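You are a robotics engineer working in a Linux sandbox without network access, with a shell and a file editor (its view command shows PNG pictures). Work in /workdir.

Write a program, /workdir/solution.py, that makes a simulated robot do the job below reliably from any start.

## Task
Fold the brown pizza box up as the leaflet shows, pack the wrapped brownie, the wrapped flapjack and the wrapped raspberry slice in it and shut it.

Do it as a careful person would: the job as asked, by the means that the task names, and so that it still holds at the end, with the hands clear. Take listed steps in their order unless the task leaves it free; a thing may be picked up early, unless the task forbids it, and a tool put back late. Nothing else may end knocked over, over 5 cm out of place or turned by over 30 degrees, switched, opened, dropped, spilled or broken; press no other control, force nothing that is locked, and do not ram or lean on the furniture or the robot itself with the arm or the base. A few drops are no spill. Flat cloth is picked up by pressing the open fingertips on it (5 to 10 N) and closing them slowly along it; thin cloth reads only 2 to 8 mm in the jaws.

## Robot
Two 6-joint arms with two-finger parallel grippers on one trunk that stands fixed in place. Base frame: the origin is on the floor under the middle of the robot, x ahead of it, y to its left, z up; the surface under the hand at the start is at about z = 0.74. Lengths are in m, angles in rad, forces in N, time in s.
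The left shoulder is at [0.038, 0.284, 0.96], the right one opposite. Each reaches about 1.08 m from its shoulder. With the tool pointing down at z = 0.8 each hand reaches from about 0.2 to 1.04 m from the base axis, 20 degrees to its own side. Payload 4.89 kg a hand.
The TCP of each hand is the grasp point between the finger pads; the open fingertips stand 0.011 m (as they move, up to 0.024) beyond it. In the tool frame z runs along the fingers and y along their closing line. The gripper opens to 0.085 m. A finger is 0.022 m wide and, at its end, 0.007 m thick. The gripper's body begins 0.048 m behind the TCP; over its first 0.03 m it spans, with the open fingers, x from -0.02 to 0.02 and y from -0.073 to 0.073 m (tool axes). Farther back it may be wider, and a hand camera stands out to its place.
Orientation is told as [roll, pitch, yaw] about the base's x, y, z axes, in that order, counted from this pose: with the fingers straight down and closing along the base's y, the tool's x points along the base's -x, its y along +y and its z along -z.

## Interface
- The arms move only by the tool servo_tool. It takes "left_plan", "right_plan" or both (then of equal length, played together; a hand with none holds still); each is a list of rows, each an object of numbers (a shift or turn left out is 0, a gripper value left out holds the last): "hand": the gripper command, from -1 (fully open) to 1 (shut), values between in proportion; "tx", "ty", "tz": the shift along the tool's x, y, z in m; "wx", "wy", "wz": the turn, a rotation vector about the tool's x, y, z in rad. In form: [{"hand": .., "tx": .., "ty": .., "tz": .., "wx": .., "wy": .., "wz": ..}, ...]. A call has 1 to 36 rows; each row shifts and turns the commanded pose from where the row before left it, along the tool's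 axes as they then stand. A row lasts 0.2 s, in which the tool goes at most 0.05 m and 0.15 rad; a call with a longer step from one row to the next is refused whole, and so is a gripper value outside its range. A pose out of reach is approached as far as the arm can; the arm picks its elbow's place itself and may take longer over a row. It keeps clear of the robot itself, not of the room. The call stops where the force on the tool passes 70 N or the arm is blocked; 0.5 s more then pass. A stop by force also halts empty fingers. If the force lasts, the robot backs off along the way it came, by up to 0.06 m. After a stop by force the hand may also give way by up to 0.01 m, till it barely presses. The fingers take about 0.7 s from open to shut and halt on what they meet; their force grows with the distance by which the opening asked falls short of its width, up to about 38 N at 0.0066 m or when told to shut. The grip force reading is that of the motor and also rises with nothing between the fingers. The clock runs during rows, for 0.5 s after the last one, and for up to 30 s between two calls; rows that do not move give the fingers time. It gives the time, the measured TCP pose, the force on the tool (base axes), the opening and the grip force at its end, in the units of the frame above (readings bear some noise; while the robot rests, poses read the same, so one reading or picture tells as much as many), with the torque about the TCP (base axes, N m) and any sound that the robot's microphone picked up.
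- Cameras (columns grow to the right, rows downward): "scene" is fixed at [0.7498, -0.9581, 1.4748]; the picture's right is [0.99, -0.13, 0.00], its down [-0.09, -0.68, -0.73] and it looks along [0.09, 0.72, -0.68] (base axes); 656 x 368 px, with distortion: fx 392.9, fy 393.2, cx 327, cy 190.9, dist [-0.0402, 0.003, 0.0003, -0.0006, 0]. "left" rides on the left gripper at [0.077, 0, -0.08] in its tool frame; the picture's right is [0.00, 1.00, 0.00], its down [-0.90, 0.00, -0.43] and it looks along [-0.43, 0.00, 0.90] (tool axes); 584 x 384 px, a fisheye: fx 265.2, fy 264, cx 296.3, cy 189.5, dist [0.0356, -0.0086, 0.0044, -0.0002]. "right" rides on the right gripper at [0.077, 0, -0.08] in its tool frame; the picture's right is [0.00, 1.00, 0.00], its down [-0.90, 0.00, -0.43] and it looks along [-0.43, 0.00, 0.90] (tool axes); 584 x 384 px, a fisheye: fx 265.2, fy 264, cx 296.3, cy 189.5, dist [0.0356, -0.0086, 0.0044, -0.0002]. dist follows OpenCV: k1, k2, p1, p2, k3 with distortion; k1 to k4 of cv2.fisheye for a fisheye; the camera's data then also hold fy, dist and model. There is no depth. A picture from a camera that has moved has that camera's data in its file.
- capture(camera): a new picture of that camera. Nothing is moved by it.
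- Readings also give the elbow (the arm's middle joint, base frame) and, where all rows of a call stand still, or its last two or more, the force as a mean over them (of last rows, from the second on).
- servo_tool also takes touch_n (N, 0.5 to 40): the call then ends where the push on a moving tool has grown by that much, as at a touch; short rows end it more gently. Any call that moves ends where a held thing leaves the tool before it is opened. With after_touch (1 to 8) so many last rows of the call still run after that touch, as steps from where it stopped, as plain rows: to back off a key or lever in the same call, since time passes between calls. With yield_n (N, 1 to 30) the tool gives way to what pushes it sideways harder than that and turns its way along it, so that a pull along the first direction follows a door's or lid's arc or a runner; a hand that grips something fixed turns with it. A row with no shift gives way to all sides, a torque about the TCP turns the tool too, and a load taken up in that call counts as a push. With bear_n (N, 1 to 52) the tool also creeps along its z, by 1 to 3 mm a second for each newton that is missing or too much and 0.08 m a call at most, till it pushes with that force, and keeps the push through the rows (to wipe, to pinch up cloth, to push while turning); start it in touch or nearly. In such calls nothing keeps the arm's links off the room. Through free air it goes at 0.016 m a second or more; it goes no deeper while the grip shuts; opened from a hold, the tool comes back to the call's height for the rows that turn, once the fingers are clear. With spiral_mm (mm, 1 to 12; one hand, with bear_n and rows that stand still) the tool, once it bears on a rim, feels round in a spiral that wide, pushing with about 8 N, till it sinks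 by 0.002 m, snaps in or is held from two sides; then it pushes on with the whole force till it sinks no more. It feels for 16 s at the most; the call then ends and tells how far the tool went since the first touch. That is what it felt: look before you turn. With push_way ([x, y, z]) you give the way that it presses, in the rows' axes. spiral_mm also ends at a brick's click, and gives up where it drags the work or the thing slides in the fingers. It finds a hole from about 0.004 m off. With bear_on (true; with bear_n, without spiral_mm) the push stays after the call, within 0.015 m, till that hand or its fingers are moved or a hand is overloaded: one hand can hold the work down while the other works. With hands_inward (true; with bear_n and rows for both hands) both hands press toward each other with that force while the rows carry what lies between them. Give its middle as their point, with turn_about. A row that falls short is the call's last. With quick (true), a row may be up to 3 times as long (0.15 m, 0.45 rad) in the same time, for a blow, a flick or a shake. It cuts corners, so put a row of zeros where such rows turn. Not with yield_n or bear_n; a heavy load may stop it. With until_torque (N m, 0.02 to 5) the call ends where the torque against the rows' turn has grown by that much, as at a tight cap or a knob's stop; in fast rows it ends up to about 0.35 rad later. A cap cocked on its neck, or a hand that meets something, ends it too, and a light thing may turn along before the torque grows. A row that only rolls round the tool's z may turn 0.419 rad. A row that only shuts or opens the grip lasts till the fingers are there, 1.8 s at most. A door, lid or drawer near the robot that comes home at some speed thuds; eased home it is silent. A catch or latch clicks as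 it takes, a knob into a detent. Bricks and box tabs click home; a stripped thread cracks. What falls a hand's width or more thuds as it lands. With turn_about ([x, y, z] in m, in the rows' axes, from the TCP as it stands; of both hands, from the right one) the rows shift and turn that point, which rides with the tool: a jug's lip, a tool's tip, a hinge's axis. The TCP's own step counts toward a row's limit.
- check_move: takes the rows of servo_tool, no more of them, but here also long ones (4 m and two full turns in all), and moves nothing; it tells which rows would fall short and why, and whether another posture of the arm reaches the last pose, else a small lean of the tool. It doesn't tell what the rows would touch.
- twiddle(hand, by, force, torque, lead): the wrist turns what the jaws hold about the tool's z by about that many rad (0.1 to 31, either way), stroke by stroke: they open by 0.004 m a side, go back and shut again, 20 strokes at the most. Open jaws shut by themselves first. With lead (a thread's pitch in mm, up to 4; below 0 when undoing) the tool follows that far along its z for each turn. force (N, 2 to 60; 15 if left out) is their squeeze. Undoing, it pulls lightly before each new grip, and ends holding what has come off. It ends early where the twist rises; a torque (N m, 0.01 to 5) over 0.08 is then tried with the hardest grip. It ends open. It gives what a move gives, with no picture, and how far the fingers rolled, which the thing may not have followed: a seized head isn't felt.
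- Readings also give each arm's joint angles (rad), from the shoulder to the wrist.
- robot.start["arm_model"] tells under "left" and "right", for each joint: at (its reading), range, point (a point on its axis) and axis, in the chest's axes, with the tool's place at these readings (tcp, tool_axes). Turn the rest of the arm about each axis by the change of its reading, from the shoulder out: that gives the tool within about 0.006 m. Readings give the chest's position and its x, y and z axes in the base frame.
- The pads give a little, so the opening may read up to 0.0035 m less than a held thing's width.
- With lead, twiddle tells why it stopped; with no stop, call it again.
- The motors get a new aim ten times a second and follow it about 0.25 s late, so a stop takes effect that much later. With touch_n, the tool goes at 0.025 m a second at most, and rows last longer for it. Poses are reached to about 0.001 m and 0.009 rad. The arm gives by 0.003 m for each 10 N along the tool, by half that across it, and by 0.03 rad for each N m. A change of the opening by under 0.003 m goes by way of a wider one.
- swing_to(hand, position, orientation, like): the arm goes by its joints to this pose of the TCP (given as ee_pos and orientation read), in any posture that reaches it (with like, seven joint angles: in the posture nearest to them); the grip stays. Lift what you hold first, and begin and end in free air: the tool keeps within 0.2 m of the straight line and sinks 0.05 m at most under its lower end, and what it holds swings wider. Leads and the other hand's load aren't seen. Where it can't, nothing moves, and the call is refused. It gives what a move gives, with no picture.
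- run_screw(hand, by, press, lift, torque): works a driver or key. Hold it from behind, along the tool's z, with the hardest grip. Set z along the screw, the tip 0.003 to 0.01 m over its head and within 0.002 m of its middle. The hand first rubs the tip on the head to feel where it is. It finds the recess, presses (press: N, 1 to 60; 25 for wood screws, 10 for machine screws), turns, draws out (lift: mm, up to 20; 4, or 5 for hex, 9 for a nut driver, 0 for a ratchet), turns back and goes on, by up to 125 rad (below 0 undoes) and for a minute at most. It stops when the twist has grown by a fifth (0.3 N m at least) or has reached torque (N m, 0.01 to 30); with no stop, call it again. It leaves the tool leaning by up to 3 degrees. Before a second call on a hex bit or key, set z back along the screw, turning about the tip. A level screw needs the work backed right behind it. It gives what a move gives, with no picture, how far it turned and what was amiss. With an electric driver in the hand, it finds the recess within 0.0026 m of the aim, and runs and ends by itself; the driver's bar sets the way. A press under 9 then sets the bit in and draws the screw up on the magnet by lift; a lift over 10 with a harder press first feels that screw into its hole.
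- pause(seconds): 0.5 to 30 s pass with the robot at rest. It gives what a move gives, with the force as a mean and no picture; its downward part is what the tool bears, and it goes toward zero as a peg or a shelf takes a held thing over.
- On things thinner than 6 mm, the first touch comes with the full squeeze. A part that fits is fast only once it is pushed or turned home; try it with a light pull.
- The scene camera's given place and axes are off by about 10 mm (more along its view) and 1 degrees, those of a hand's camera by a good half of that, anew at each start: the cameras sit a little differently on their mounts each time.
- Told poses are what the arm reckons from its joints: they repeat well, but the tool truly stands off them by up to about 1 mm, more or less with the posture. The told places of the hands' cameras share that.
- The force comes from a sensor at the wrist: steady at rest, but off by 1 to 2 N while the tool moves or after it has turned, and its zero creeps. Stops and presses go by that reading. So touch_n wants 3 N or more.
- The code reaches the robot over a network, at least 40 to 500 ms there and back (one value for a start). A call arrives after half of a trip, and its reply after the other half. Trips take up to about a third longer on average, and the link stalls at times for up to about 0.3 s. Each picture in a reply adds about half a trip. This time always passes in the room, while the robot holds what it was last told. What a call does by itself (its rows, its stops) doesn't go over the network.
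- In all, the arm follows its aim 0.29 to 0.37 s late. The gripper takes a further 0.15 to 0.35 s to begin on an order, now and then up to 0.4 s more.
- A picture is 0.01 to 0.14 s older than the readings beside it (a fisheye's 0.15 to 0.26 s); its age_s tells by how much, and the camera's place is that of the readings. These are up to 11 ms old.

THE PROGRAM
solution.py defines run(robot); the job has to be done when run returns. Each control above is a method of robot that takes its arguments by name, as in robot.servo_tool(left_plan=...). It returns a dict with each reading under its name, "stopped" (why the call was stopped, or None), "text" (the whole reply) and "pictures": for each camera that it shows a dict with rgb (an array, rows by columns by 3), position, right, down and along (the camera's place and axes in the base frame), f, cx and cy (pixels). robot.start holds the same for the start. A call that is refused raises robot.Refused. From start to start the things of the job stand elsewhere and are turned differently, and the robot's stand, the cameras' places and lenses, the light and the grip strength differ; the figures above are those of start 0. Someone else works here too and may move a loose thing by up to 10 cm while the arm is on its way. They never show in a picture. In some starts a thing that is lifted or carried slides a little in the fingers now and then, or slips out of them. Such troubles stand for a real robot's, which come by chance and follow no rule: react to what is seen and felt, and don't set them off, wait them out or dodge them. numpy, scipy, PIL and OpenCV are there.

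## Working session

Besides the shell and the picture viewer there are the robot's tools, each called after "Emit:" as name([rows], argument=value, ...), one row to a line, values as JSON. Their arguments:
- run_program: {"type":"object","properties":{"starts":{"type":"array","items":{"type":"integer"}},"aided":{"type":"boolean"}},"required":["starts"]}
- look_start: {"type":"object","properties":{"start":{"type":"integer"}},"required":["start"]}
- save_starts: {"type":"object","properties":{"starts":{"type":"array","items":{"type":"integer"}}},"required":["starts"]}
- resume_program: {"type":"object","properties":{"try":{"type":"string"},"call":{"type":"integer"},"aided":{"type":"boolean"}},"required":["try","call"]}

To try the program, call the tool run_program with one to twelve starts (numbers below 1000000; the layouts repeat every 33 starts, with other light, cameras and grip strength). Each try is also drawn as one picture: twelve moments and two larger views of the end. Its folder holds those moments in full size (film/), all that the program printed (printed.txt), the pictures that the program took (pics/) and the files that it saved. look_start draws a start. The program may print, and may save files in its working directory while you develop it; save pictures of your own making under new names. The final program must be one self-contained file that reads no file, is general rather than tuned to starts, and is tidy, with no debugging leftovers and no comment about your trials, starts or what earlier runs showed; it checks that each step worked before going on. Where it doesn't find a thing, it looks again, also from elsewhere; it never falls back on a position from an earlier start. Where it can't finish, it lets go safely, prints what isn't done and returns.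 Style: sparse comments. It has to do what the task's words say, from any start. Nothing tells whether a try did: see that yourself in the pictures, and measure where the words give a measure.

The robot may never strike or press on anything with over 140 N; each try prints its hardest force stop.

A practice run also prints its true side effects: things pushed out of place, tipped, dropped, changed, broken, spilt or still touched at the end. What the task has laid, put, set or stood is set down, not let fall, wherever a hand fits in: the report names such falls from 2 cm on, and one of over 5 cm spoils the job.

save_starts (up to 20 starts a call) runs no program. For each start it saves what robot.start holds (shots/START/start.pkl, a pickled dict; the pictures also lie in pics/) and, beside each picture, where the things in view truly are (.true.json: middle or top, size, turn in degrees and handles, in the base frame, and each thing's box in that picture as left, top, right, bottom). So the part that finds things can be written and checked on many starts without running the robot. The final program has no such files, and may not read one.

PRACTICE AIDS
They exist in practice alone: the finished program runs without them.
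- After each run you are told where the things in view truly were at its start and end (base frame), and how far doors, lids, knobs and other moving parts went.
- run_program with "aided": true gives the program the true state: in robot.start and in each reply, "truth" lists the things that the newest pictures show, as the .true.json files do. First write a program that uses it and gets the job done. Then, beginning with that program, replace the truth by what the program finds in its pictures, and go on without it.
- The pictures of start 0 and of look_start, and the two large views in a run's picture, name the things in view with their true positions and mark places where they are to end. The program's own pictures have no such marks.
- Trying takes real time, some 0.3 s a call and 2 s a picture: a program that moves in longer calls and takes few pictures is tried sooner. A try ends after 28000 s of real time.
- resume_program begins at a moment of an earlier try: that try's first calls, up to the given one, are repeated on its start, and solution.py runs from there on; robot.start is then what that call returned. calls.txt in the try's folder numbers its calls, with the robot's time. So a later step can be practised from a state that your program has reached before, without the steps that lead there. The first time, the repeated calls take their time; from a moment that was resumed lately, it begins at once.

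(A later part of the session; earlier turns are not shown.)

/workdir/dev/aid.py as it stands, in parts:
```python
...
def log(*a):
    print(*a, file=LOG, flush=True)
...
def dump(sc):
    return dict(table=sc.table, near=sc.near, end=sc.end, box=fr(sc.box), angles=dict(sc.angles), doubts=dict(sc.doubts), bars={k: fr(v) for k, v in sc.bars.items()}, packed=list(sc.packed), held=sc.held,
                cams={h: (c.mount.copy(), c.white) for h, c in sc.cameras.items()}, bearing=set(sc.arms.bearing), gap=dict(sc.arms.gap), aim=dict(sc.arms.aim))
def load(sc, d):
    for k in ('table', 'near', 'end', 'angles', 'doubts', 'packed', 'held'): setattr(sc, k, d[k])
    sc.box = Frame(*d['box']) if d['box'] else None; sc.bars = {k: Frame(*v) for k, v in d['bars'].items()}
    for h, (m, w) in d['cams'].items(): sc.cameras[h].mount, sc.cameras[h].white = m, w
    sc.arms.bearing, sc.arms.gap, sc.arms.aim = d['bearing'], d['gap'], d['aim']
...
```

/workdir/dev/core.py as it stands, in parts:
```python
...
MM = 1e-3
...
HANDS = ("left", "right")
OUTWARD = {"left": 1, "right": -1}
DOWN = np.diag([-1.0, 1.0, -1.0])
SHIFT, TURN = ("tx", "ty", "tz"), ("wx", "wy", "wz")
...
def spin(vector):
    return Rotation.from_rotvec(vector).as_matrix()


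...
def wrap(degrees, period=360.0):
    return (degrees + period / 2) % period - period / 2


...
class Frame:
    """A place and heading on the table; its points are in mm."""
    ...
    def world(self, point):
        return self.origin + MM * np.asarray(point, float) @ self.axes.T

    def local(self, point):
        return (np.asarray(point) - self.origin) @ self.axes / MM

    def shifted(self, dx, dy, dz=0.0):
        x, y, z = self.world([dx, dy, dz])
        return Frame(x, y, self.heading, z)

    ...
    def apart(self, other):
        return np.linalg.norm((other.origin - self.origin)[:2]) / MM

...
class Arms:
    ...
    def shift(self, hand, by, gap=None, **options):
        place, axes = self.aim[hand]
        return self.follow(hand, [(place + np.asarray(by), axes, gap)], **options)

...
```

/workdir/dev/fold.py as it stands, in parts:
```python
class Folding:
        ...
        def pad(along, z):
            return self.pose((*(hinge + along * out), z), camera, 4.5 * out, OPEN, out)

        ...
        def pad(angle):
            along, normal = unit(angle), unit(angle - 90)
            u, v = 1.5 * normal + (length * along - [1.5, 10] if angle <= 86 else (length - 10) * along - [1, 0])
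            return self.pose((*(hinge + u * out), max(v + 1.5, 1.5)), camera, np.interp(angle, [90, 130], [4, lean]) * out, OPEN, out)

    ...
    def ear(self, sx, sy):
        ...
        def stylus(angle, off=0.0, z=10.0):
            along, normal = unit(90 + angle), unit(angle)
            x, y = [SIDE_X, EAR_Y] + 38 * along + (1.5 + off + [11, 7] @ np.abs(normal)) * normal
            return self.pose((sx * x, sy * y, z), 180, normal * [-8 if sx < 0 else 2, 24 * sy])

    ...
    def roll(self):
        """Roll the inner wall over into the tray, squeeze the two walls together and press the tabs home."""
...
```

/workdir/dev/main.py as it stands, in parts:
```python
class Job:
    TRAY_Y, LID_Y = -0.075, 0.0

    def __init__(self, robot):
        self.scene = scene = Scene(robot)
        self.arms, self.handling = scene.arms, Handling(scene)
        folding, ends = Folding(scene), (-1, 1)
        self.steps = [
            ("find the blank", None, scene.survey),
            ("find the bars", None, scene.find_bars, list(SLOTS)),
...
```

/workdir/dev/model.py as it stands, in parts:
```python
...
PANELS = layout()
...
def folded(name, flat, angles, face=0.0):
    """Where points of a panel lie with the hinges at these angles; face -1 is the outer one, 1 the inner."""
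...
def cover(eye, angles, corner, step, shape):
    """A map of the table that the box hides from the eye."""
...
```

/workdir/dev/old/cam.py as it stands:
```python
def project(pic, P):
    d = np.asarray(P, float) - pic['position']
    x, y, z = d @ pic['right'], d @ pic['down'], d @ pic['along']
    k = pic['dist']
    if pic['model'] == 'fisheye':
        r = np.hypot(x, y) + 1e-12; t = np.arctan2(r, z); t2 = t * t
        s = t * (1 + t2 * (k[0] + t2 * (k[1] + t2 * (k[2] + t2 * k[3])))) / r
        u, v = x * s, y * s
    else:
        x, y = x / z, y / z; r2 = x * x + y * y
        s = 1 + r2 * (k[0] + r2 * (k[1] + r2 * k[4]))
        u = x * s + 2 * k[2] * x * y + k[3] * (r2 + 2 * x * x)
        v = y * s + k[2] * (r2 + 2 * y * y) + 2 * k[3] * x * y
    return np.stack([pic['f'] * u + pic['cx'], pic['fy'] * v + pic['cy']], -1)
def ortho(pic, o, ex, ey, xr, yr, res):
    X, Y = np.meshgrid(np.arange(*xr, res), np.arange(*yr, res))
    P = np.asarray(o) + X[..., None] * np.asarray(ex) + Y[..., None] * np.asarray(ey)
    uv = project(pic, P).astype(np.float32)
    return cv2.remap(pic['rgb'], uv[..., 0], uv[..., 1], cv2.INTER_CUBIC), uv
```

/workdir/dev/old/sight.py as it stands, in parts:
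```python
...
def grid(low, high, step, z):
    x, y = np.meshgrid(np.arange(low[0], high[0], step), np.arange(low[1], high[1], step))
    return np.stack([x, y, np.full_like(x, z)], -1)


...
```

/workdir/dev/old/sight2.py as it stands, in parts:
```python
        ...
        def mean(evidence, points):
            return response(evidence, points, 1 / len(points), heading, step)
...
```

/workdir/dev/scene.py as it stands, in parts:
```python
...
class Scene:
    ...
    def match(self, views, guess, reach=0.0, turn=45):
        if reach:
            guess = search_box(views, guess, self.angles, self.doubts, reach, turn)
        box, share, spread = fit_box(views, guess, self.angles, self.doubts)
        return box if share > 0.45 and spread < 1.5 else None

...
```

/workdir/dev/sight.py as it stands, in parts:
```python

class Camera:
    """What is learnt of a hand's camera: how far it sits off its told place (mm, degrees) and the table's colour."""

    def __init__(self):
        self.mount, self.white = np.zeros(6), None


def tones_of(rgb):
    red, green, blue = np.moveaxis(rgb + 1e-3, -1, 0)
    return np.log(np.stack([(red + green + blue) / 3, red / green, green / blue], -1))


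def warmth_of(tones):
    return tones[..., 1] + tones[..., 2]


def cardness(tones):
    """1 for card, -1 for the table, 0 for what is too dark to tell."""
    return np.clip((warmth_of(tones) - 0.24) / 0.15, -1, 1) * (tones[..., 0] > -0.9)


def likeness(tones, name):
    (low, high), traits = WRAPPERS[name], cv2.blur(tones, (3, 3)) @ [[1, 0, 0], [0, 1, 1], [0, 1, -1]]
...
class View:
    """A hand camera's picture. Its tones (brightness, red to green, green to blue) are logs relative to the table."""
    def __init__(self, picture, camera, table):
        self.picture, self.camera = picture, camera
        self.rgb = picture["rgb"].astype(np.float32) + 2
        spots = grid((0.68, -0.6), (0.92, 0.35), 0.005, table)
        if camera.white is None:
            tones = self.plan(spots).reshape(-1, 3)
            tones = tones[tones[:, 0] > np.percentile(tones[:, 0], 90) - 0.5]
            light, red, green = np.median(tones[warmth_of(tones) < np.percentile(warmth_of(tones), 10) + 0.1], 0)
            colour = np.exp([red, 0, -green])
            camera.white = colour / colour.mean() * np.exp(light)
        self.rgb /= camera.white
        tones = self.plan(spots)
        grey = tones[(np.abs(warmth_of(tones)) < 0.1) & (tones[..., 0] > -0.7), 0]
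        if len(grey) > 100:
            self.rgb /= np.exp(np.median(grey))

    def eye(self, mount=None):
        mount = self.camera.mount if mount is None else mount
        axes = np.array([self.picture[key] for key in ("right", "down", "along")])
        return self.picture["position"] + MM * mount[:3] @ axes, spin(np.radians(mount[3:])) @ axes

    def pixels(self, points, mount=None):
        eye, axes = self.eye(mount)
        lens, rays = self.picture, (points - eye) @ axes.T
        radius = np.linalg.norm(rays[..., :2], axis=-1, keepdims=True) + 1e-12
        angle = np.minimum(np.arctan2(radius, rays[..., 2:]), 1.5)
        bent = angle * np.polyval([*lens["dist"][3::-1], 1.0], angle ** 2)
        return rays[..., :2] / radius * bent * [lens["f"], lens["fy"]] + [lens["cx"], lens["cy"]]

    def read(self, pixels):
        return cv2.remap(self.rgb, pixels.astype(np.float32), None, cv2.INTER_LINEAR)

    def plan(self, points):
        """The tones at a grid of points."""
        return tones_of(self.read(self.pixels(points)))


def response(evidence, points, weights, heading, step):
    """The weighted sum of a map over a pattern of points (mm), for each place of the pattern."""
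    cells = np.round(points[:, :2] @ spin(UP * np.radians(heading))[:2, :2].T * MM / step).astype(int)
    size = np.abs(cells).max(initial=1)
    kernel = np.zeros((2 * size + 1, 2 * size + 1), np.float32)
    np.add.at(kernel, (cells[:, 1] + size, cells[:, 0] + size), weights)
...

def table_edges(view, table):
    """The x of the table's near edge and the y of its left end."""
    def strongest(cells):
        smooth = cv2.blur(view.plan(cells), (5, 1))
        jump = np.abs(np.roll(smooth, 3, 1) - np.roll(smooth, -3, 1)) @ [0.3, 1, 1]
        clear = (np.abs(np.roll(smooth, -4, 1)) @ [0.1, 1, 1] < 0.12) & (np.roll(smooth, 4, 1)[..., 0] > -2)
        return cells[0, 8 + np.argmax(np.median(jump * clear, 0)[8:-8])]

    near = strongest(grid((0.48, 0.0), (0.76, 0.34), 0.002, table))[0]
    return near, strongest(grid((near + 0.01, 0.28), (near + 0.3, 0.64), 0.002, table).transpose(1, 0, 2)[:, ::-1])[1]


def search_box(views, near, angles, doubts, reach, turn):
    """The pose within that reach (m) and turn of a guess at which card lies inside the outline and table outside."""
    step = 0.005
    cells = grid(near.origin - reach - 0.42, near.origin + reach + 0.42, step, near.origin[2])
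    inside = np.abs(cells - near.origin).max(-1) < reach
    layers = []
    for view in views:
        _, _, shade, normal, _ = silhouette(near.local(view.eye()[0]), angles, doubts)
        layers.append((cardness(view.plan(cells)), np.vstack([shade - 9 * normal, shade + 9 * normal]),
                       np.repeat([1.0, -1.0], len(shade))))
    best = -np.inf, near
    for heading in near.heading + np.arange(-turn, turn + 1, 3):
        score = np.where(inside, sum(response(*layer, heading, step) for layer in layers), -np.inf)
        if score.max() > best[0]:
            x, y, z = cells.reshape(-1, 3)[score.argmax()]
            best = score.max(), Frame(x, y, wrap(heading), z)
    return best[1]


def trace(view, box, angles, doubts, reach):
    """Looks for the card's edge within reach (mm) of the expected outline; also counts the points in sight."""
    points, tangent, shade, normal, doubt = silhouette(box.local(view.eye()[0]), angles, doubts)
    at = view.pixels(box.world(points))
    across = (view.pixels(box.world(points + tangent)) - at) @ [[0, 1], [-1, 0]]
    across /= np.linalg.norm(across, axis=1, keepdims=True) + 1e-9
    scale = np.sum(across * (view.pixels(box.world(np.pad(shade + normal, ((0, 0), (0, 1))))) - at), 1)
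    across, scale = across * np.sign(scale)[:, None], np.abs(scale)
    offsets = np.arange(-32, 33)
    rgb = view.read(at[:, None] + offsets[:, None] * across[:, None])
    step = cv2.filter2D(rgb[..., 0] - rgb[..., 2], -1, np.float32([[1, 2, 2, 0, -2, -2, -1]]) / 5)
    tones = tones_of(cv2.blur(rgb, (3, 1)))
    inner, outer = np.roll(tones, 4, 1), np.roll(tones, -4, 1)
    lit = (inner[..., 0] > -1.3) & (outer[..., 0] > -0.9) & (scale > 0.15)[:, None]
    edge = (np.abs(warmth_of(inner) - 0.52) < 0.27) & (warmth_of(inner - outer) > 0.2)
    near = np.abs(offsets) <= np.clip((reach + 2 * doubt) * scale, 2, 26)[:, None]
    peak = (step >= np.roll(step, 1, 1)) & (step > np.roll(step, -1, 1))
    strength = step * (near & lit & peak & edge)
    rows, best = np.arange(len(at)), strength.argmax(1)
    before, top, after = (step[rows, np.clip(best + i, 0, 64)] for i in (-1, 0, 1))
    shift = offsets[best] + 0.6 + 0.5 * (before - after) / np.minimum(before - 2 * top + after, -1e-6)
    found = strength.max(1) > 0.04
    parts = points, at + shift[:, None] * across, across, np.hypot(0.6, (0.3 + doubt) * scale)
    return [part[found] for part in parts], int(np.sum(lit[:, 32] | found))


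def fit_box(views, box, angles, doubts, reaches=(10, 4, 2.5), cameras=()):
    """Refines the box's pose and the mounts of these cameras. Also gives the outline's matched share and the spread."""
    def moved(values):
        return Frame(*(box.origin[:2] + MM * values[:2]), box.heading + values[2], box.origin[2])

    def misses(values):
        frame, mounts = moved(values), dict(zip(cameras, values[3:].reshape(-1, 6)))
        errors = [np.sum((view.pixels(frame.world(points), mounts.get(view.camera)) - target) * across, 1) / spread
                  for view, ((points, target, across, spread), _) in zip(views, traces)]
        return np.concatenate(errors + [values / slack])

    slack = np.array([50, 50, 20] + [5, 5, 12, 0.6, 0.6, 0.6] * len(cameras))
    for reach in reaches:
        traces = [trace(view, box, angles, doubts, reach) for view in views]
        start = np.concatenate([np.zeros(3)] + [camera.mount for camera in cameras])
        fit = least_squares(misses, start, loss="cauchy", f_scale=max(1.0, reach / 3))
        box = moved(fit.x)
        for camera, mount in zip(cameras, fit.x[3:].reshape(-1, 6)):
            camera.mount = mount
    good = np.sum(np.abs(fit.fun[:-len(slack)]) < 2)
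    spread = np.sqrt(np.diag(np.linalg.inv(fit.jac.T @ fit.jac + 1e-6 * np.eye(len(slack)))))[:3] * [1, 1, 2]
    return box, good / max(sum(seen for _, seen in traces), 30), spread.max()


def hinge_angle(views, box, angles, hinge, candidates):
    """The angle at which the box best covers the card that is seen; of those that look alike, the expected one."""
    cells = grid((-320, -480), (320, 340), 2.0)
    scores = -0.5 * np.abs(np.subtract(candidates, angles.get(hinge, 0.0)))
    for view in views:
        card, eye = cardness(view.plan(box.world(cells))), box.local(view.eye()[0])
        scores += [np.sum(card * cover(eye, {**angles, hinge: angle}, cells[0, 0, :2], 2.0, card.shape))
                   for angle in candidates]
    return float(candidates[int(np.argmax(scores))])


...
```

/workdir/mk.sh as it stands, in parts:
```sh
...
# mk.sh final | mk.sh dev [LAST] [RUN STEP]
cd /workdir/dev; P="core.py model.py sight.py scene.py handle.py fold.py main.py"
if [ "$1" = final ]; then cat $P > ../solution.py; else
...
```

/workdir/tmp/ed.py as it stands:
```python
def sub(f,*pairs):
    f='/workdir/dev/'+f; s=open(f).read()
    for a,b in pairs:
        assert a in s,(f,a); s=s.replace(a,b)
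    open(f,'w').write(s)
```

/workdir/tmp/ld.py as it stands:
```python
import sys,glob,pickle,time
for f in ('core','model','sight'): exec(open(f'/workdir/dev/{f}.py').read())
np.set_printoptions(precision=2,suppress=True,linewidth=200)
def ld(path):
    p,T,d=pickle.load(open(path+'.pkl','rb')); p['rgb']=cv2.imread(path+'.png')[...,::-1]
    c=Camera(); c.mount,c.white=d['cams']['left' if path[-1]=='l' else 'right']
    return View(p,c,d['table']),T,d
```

View /workdir/tmp/m.png

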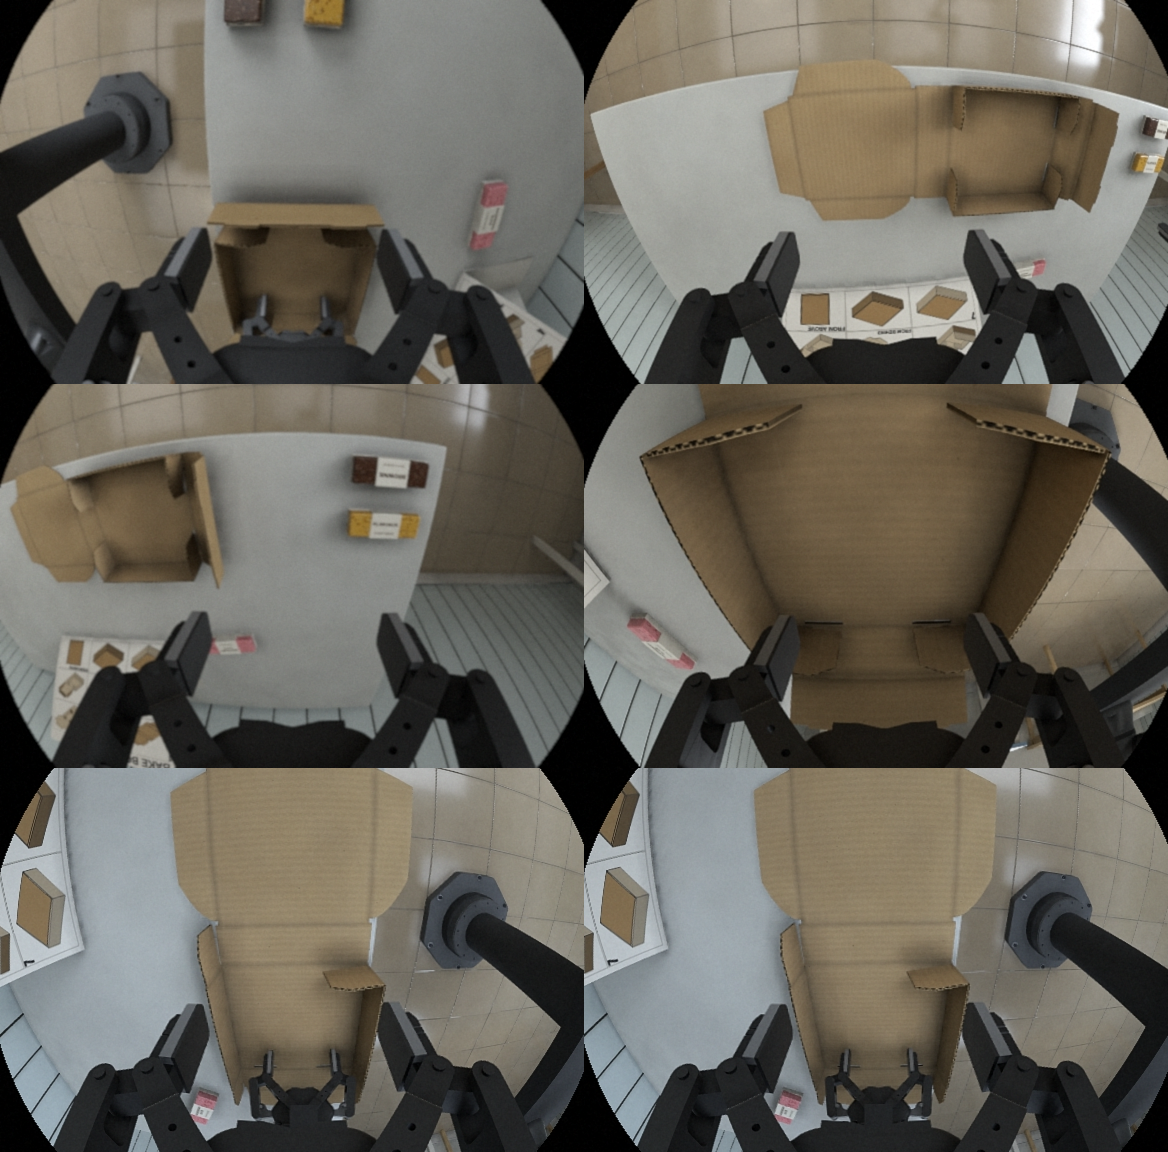

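```bash
cd /workdir && cat > tmp/reach.py <<'E'
import sys,pickle
for f in ('core','model','sight','scene','handle','fold','main'): exec(open(f'/workdir/dev/{f}.py').read())
np.set_printoptions(precision=2,suppress=True,linewidth=200)
def ik(hand,p,R):
    s=OUTWARD[hand]; B=np.array([0.06,0.42*s,0.96]); W=p-0.242*R[:,2]-B
    r=np.hypot(W[0],W[1]); a=np.arctan2(W[1],W[0])
    h=a+s*np.arcsin(0.134/r)           # heading of the arm plane
    f=np.array([np.cos(h),np.sin(h),0]); n=np.array([-np.sin(h),np.cos(h),0])
    a5=np.cross(R[:,2],n); a5/=np.linalg.norm(a5)
    if a5@f<0: a5=-a5
    P=W-0.1*a5; d=np.hypot(P@f,P[2])
    y=np.cross(R[:,2],a5)
    j7=np.degrees(np.arctan2(-R[:,0]@y,-R[:,0]@a5))
    return (0.817-d)*1000,j7
class Fake:
    class Refused(Exception): pass
    def __init__(s):
        s.start=pickle.load(open('/workdir/shots/0/start.pkl','rb')); s.r=dict(s.start); s.log=[]
        s.P={h:(np.array(s.r[h+'_ee_pos']),DOWN.copy()) for h in HANDS}; s.r['text']='heard click click'; s.r['stopped']=None
    def servo_tool(s,**k):
        import inspect
        st=[f.function for f in inspect.stack(0)[1:9] if f.function not in('send','follow','<genexpr>','<module>','go1','travel','shift')]
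        for h in HANDS:
            for row in k.get(h+'_plan',[]):
                p,R=s.P[h]; p=p+R@[row.get(a,0) for a in SHIFT]; R=R@spin([row.get(a,0) for a in TURN]); s.P[h]=p,R
                if 'hand' in row: s.r[h+'_grip_width']=max(3,np.interp(-row['hand'],[-1,-.8,-.5,0,.5,1],[0,7.7,21.3,43.2,64.4,85.2]))*MM
                s.log.append((h,'.'.join(st[::-1]),*ik(h,p,R)))
            p,R=s.P[h]; s.r[h+'_ee_pos']=p; s.r[h+'_orientation']=Rotation.from_matrix(R@DOWN).as_euler('xyz')
        return dict(s.r)
    def pause(s,**k): return dict(s.r)
def go1(x,dy,hd):
    rb=Fake(); job=Job(rb); sc=job.scene; sc.check=lambda *a,**k:[]; sc.measure=lambda *a:90
    out={}
    for title,y,step,*args in job.steps[2:]:
        if title.startswith('pack'): continue
        if y is not None: sc.box=Frame(x,y+dy,hd,0.74)
        n=len(rb.log)
        try: step(*args)
        except Trouble as t: print(title,t)
        w=min(rb.log[n:],key=lambda l:l[2]); out[step.__name__+str(args)]=(w[2],w[0][0]+':'+w[1],max(abs(l[3]) for l in rb.log[n:]))
    return out
if __name__=='__main__':
    x=float(sys.argv[1]); res=[go1(x,dy,hd) for dy,hd in((0,0),(.012,3.5),(-.012,-3.5),(.012,-3.5),(-.012,3.5))]
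    for k in res[0]: print('%-14s %5.0f worst %5.0f j7 %4.0f %s'%(k,res[0][k][0],min(r[k][0] for r in res),max(r[k][2] for r in res),res[0][k][1]))
E
python3 tmp/reach.py 0.778; python3 - <<'E'
import pickle,glob,json,re
import numpy as np
for r in sorted(glob.glob('/workdir/runs/03[79]*/step02.pkl')): 
    d=pickle.load(open(r,'rb'))[2]; print(r,d['near'],d['end'])
E
```

```text
side[-1]          78 worst    64 j7   91 l:side.hold
side[1]           13 worst     5 j7   91 r:side.bend.pry
ear[-1, -1]      141 worst   131 j7   91 r:ear
ear[1, -1]        40 worst    27 j7   91 r:ear
ear[-1, 1]       103 worst    89 j7   91 l:ear.watch
ear[1, 1]         -8 worst   -23 j7   80 l:ear
front[]           13 worst    -4 j7   82 l:front.nudge_side
roll[]            59 worst    52 j7   91 r:roll.watch
wing[-1]           9 worst    -2 j7  102 l:wing.hold
wing[1]            9 worst    -2 j7  102 l:wing.hold
flap[]            35 worst    23 j7  102 l:flap.hold
lift[]            23 worst     1 j7  113 r:lift
crease[]          21 worst    -1 j7  119 r:crease
shut[]            54 worst    43 j7  104 l:shut
/workdir/runs/037_start22/step02.pkl 0.5820000000000001 0.4480000000000002
/workdir/runs/037_start3/step02.pkl 0.6300000000000001 0.39800000000000013
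/workdir/runs/039_start12/step02.pkl 0.6260000000000001 0.40000000000000013
/workdir/runs/039_start3/step02.pkl 0.6300000000000001 0.39800000000000013
/workdir/runs/039_start6/step02.pkl 0.6760000000000002 0.3500000000000001
```

```bash
cd /workdir && python3 - <<'E'
import sys; sys.path.insert(0,'tmp')
from ed import sub
sub('main.py',("TRAY_Y, LID_Y = -0.075, 0.0","TRAY_Y, LID_Y = -0.065, 0.0"))
sub('fold.py',("normal * [-8 if sx < 0 else 2, 24 * sy]","normal * [-8 if sx < 0 else 0, 24 * sy]"))
E
python3 tmp/reach.py 0.768; python3 - <<'E'
import glob,json,numpy as np
print(open('/workdir/tmp/stat.py').read()[:600])
E
```

```text
side[-1]          91 worst    77 j7   90 l:side.hold
side[1]           19 worst    11 j7   90 r:side.bend.pry
ear[-1, -1]      148 worst   137 j7   90 r:ear
ear[1, -1]        57 worst    44 j7   90 r:ear
ear[-1, 1]       115 worst   102 j7   90 l:ear.watch
ear[1, 1]         14 worst    -1 j7   80 l:ear
front[]           26 worst     9 j7   83 l:front.nudge_side
roll[]            64 worst    57 j7   90 r:roll.watch
wing[-1]          18 worst     6 j7  102 l:wing.hold
wing[1]           18 worst     6 j7  102 l:wing.hold
flap[]            43 worst    31 j7  102 l:flap.hold
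lift[]            30 worst     8 j7  113 r:lift
crease[]          28 worst     6 j7  119 r:crease
shut[]            63 worst    51 j7  104 l:shut
import pickle,numpy as np,json,glob,cv2
exec(open('dev/cam.py').read())
np.set_printoptions(precision=2,suppress=True,linewidth=200)
def tone(c): c=np.asarray(c,float)+2; return np.stack([np.log(c.mean(-1)),np.log(c[...,0]/c[...,1]),np.log(c[...,1]/c[...,2])],-1)
R={k:[] for k in ('card','brownie','flapjack','raspberry slice','label','floor','grip')}
for s in range(33):
  st=pickle.load(open(f'shots/{s}/start.pkl','rb'))
  T={}
  for f in glob.glob(f'shots/{s}/pics/*.true.json'):
    for t in json.load(open(f))['things']: T[t['name']]=t
  for h in ('left','right'):
    p=st['pictures'][h]
    
```

```bash
cd /workdir && cat > tmp/ds.py <<'E'
exec(open('/workdir/tmp/ld.py').read())
import re,os
KEY = {('side',-1):'right side',('side',1):'left side',('ear',-1,-1):'right back ear',('ear',1,-1):'left back ear',('ear',-1,1):'right front ear',('ear',1,1):'left front ear','back':'back wall','front':'front wall','lid':'lid','flap':'lid flap',('wing',-1):'right lid wing',('wing',1):'left lid wing','inner':'inner wall','top':'wall top'}
def groups(runs):
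    """(paths, where, hinge or None)"""
    out=[]
    for r in runs:
        cur=[]
        for l in open(r+'/log.txt'):
            m=re.match(r'#\d+ \d+s (\S+) (p\d+_[lr])',l)
            if m and ('check' in m[1] or 'find_box' in m[1]): cur.append((r+'/'+m[2],m[1]))
            elif l.startswith('   fit') and cur: out.append([[c[0] for c in cur],cur[0][1],None]); cur=[]
            elif l.startswith('   angle'):
                h=re.match(r'   angle (\(.*\)|\w+) ',l)[1]; out[-1][2]=eval(h) if h[0]=='(' else h
    return out
def truebox(T,z):
    b=T['brown pizza box']; return Frame(*b['centre'][:2],wrap(b['yaw']+180),z)
E
python3 - <<'E'
exec(open('/workdir/tmp/ds.py').read())
G=groups(sorted(glob.glob('/workdir/runs/03[789]*')))
from collections import Counter
print(len(G),Counter((g[1],len(g[0])) for g in G))
E
```

```text
246 Counter({('find_box.overlook.look', 2): 72, ('slide.check.look', 2): 54, ('confirm.check.look', 1): 46, ('hold.check.look', 2): 33, ('pry.check.look', 2): 26, ('pack.check.look', 2): 8, ('roll.check.look', 2): 3, ('shut.check.look', 1): 2, ('find_box.overlook.look', 3): 2})
```

```bash
cd /workdir && cp -r dev dev_039 && python3 - <<'E'
import sys; sys.path.insert(0,'tmp')
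from ed import sub
sub('sight.py',
('''class Camera:''','''class Table:
    """The table's height, the x of its near edge and the y of its left end."""

    def __init__(self):
        self.height, self.near, self.end = 0.74, 0.0, 1.0

    def inset(self, points):
        """How far in mm the points keep from the edges."""
        return np.minimum(points[..., 0] - self.near, self.end - points[..., 1]) / MM


class Camera:'''),
('''def cardness(tones):
    """1 for card, -1 for the table, 0 for what is too dark to tell."""
    return np.clip((warmth_of(tones) - 0.24) / 0.15, -1, 1) * (tones[..., 0] > -0.9)


''',''),
("self.picture, self.camera = picture, camera","self.picture, self.camera, self.table = picture, camera, table"),
("0.005, table)\n        if camera","0.005, table.height)\n        if camera"),
('''        return tones_of(self.read(self.pixels(points)))
''','''        return tones_of(self.read(self.pixels(points)))

    def card(self, points):
        """1 for card and -1 for none at a grid of points; 0 where it is too dark, or may be the floor."""
        tones = self.plan(points)
        card = np.clip((warmth_of(tones) - 0.24) / 0.15, -1, self.table.inset(points) > 5)
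        return card * (tones[..., 0] > -0.9)
'''),
('''def table_edges(view, table):
    """The x of the table's near edge and the y of its left end."""
''','''def table_edges(view):
    """The x of the table's near edge and the y of its left end."""
'''),
('''    near = strongest(grid((0.48, 0.0), (0.76, 0.34), 0.002, table))[0]
    return near, strongest(grid((near + 0.01, 0.28), (near + 0.3, 0.64), 0.002, table).transpose(1, 0, 2)[:, ::-1])[1]
''','''    near = strongest(grid((0.48, 0.0), (0.76, 0.34), 0.002, view.table.height))[0]
    cells = grid((near + 0.01, 0.28), (near + 0.3, 0.64), 0.002, view.table.height)
    return near, strongest(cells.transpose(1, 0, 2)[:, ::-1])[1]
'''),
("layers.append((cardness(view.plan(cells)),","layers.append((view.card(cells),"),
("card, eye = cardness(view.plan(box.world(cells))),","card, eye = view.card(box.world(cells)),"),
('''    """Looks for the card's edge within reach (mm) of the expected outline; also counts the points in sight."""''',
 '''    """Looks for the card's edge within reach (mm) of the expected outline; also gives the normals of what is missing."""'''),
('''    parts = points, at + shift[:, None] * across, across, np.hypot(0.6, (0.3 + doubt) * scale)
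    return [part[found] for part in parts], int(np.sum(lit[:, 32] | found))
''','''    parts = points, at + shift[:, None] * across, across, np.hypot(0.6, (0.3 + doubt) * scale), normal
    plain = view.table.inset(box.world(np.pad(shade + 6 * normal, ((0, 0), (0, 1))))) > 3
    return [part[found] for part in parts], normal[lit[:, 32] & plain & ~found]
'''),
("for view, ((points, target, across, spread), _) in","for view, ((points, target, across, spread, _), _) in"),
('''    good = np.sum(np.abs(fit.fun[:-len(slack)]) < 2)
''','''    found = np.vstack([parts[-1] for parts, _ in traces]) ** 2
    good = found[np.abs(fit.fun[:-len(slack)]) < 2].sum(0)
    seen = found.sum(0) + sum((missing ** 2).sum(0) for _, missing in traces)
'''),
("return box, good / max(sum(seen for _, seen in traces), 30), spread.max()","return box, good, seen, spread.max()"),
)
E
cat > tmp/ld.py <<'E'
import sys,glob,pickle,time
for f in ('core','model','sight'): exec(open(f'/workdir/dev/{f}.py').read())
np.set_printoptions(precision=2,suppress=True,linewidth=200)
def ld(path):
    p,T,d=pickle.load(open(path+'.pkl','rb')); p['rgb']=cv2.imread(path+'.png')[...,::-1]
    c=Camera(); c.mount,c.white=d['cams']['left' if path[-1]=='l' else 'right']
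    t=Table(); t.height=d['table']
    if d['near']: t.near,t.end=d['near'],d['end']
    return View(p,c,t),T,d
E
cat > tmp/q.py <<'E'
exec(open('/workdir/tmp/ds.py').read())
G=groups(sorted(glob.glob('/workdir/runs/03[789]*')))
G=[g for g in G if not('037_start3' in g[0][0] and ('slide' in g[1] or 'find' in g[1]) and int(g[0][0][-5:-2])%4)]
from multiprocessing import Pool
def one(g):
    L=[ld(p) for p in g[0]]; V=[l[0] for l in L]; T,d=L[-1][1:]; tb=truebox(T,d['table'])
    R=[]
    for dx,dy,dh in((2,-2,.5),(0,45,0),(0,-20,0),(30,0,0),(0,0,12)):
        s=tb.shifted(dx,dy); s.heading+=dh
        b,good,seen,sp=fit_box(V,s,d['angles'],d['doubts']); R.append((b.apart(tb)+2*abs(wrap(b.heading-tb.heading)),*good,*seen,sp))
    return g,np.array(R)
if __name__=='__main__':
    cv2.setNumThreads(1)
    with Pool(2) as p: res=p.map(one,G)
    pickle.dump(res,open('/workdir/tmp/q.pkl','wb'))
E
time OMP_NUM_THREADS=1 python3 tmp/q.py; python3 - <<'E'
import pickle,numpy as np
np.set_printoptions(precision=2,suppress=True,linewidth=200)
res=pickle.load(open('/workdir/tmp/q.pkl','rb'))
from collections import defaultdict
D=defaultdict(list)
for g,R in res: D[g[1].split('.')[0]+str(g[2] or '')].append(R)
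for k,v in D.items():
    v=np.array(v); r=v[:,0]; sh=(r[:,1:3]+3)/(r[:,3:5]+6)
    w=v[:,1:].reshape(-1,6); w=w[w[:,0]>9]; sw=((w[:,1:3]+3)/(w[:,3:5]+6)).min(1)
    print('%-26s n%3d err%5.1f share min %s good min %s spread %.1f | wrong share top %s'%(k,len(v),r[:,0].max(),sh.min(0),r[:,1:3].min(0).round(),r[:,5].max(),np.sort(sw)[::-1][:3]))
E
```

```text
slide                      n 27 err  3.5 share min [0.7  0.79] good min [124.  38.] spread 0.6 | wrong share top [0.16 0.16 0.06]
find_box                   n 39 err  4.7 share min [0.78 0.86] good min [175.  84.] spread 0.2 | wrong share top [0.1 0.1 0.1]
hold                       n 33 err  5.0 share min [0.78 0.74] good min [32. 19.] spread 0.6 | wrong share top [0.39 0.33 0.31]
pry                        n 26 err  4.8 share min [0.69 0.67] good min [65. 10.] spread 0.4 | wrong share top [0.27 0.24 0.22]
confirm('side', -1)        n  5 err  3.8 share min [0.89 0.84] good min [54. 17.] spread 0.3 | wrong share top [0.25 0.14 0.12]
confirm('side', 1)         n  5 err  3.5 share min [0.92 0.77] good min [44.  9.] spread 0.9 | wrong share top [0.48 0.39 0.37]
confirm('ear', -1, -1)     n  6 err  2.9 share min [0.91 0.88] good min [84. 23.] spread 0.4 | wrong share top [0.28 0.18 0.17]
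confirm('ear', 1, -1)      n  5 err  2.8 share min [0.91 0.89] good min [97. 25.] spread 0.5 | wrong share top [0.18 0.14 0.13]
confirm('ear', -1, 1)      n  5 err  2.4 share min [0.77 0.85] good min [60. 32.] spread 0.2 | wrong share top [0.16 0.12 0.12]
confirm('ear', 1, 1)       n  4 err  2.7 share min [0.76 0.92] good min [62. 33.] spread 0.2 | wrong share top [0.12 0.12 0.11]
confirmfront               n  3 err  6.5 share min [0.93 0.64] good min [38.  2.] spread 1.4 | wrong share top [0.7  0.7  0.67]
roll                       n  3 err  2.0 share min [0.9 0.9] good min [173. 128.] spread 0.2 | wrong share top [0.04 0.04 0.03]
confirm('wing', -1)        n  3 err  3.4 share min [0.87 0.89] good min [62. 29.] spread 0.4 | wrong share top [0.04 0.04 0.04]
confirm('wing', 1)         n  3 err  4.3 share min [0.91 0.86] good min [72. 22.] spread 0.4 | wrong share top [0.1  0.09 0.09]
confirmflap                n  3 err  2.5 share min [0.92 0.65] good min [89.  3.] spread 0.8 | wrong share top [0.14 0.03 0.03]
pack                       n  8 err  3.2 share min [0.88 0.73] good min [223.  63.] spread 0.2 | wrong share top [0.11 0.07 0.06]
shutlid                    n  2 err  3.6 share min [0.63 0.9 ] good min [45. 55.] spread 0.4 | wrong share top [0.09 0.08 0.07]
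confirm                    n  4 err  3.2 share min [0.77 0.41] good min [27.  1.] spread 2.4 | wrong share top [0.71 0.67 0.65]
real	1m36.410s
user	2m58.635s
sys	0m0.722s
```

```bash
cd /workdir && python3 - <<'E'
import sys; sys.path.insert(0,'tmp')
from ed import sub
sub('sight.py',("return box, good, seen, spread.max()","return box, np.min((good + 3) / (seen + 6)), spread.max()"))
E
cat > tmp/h.py <<'E'
exec(open('/workdir/tmp/ds.py').read())
G=[g for g in groups(sorted(glob.glob('/workdir/runs/03[789]*'))) if g[2]]
def rim(name):
    o=PANELS[name][2]; P=[];W=[]
    for a,b in zip(o,np.roll(o,-1,0)):
        L=np.linalg.norm(b-a)
        for s in np.arange(4,L-3,3): P.append(a+(b-a)*s/L); W.append((b-a)/L)
    return np.array(P),np.array(W)
def edge(view,box,angles,h):
    P,W=rim(h); at=view.pixels(box.world(folded(h,P,angles)))
    ac=(view.pixels(box.world(folded(h,P+W,angles)))-at)@[[0,1],[-1,0]]; ac/=np.linalg.norm(ac,axis=1,keepdims=True)+1e-9
    l=tones_of(view.read(at[:,None]+np.arange(-6,7)[:,None]*ac[:,None]))
    c=np.abs(l[:,4:-2,0]-l[:,2:-4,0]).max(1)
    ok=(np.minimum(l[:,0,0],l[:,-1,0])>-1.5)
    return np.mean(np.clip(c,0,0.4)*ok)
import matplotlib; matplotlib.use('Agg'); import matplotlib.pyplot as plt
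fig,ax=plt.subplots(6,7,figsize=(17,11)); ax=ax.ravel()
for i,g in enumerate(G[:42]):
    v,T,d=ld(g[0][0]); h=g[2]; an=d['angles']; b=fit_box([v],truebox(T,d['table']),an,d['doubts'])[0]
    C=np.arange(-21 if 'ear' in h else 0,121,3); cells=grid((-320,-480),(320,340),2.0); card=v.card(b.world(cells)); eye=b.local(v.eye()[0])
    A=np.array([np.sum(card*cover(eye,{**an,h:a},cells[0,0,:2],2.0,card.shape)) for a in C])
    Ed=np.array([edge(v,b,{**an,h:a},h) for a in C])
    ax[i].plot(C,np.maximum(A-A.max(),-400)/400+1,C,Ed/0.4); ax[i].axvline(T['brown pizza box '+KEY[h]]['now'],c='k'); ax[i].set_title(g[0][0][-14:]+str(h),fontsize=8); ax[i].set_ylim(0,1.05); ax[i].tick_params(labelsize=6)
plt.tight_layout(); plt.savefig('/workdir/tmp/m.png',dpi=85)
E
python3 tmp/h.py
```

```text
Traceback (most recent call last):
  File "/workdir/tmp/h.py", line 16, in <module>
    import matplotlib; matplotlib.use('Agg'); import matplotlib.pyplot as plt
    ^^^^^^^^^^^^^^^^^
ModuleNotFoundError: No module named 'matplotlib'
```

```bash
cd /workdir && python3 - <<'E'
s=open('tmp/h.py').read()
s=s[:s.index('import matplotlib')]+'''
img=np.full((6*150,7*200,3),255,np.uint8)
for i,g in enumerate(G[:42]):
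    v,T,d=ld(g[0][0]); h=g[2]; an=d['angles']; b=fit_box([v],truebox(T,d['table']),an,d['doubts'])[0]
    C=np.arange(-21 if 'ear' in h else 0,121,3); cells=grid((-320,-480),(320,340),2.0); card=v.card(b.world(cells)); eye=b.local(v.eye()[0])
    A=np.array([np.sum(card*cover(eye,{**an,h:a},cells[0,0,:2],2.0,card.shape)) for a in C])
    Ed=np.array([edge(v,b,{**an,h:a},h) for a in C])
    X=lambda a:(i%7)*200+10+(np.array(a)+21)*180/141; Y=lambda y:(i//7)*150+140-np.array(y)*115
    for y,c in((np.maximum(A-A.max(),-400)/400+1,(255,0,0)),(Ed/0.4,(0,0,255))): cv2.polylines(img,[np.int32(np.c_[X(C),Y(y)])],False,c)
    t=int(X(T['brown pizza box '+KEY[h]]['now'])); cv2.line(img,(t,int(Y(0))),(t,int(Y(1))),(0,0,0)); cv2.line(img,(int(X(-21)),int(Y(0))),(int(X(120)),int(Y(0))),(0,0,0))
    cv2.putText(img,g[0][0][-9:-6]+str(h),(int(X(-21)),int(Y(1.05))),0,0.4,(0,0,0))
cv2.imwrite('/workdir/tmp/m.png',img)
'''
open('tmp/h.py','w').write(s)
E
python3 tmp/h.py
```

```text
(no output)
```

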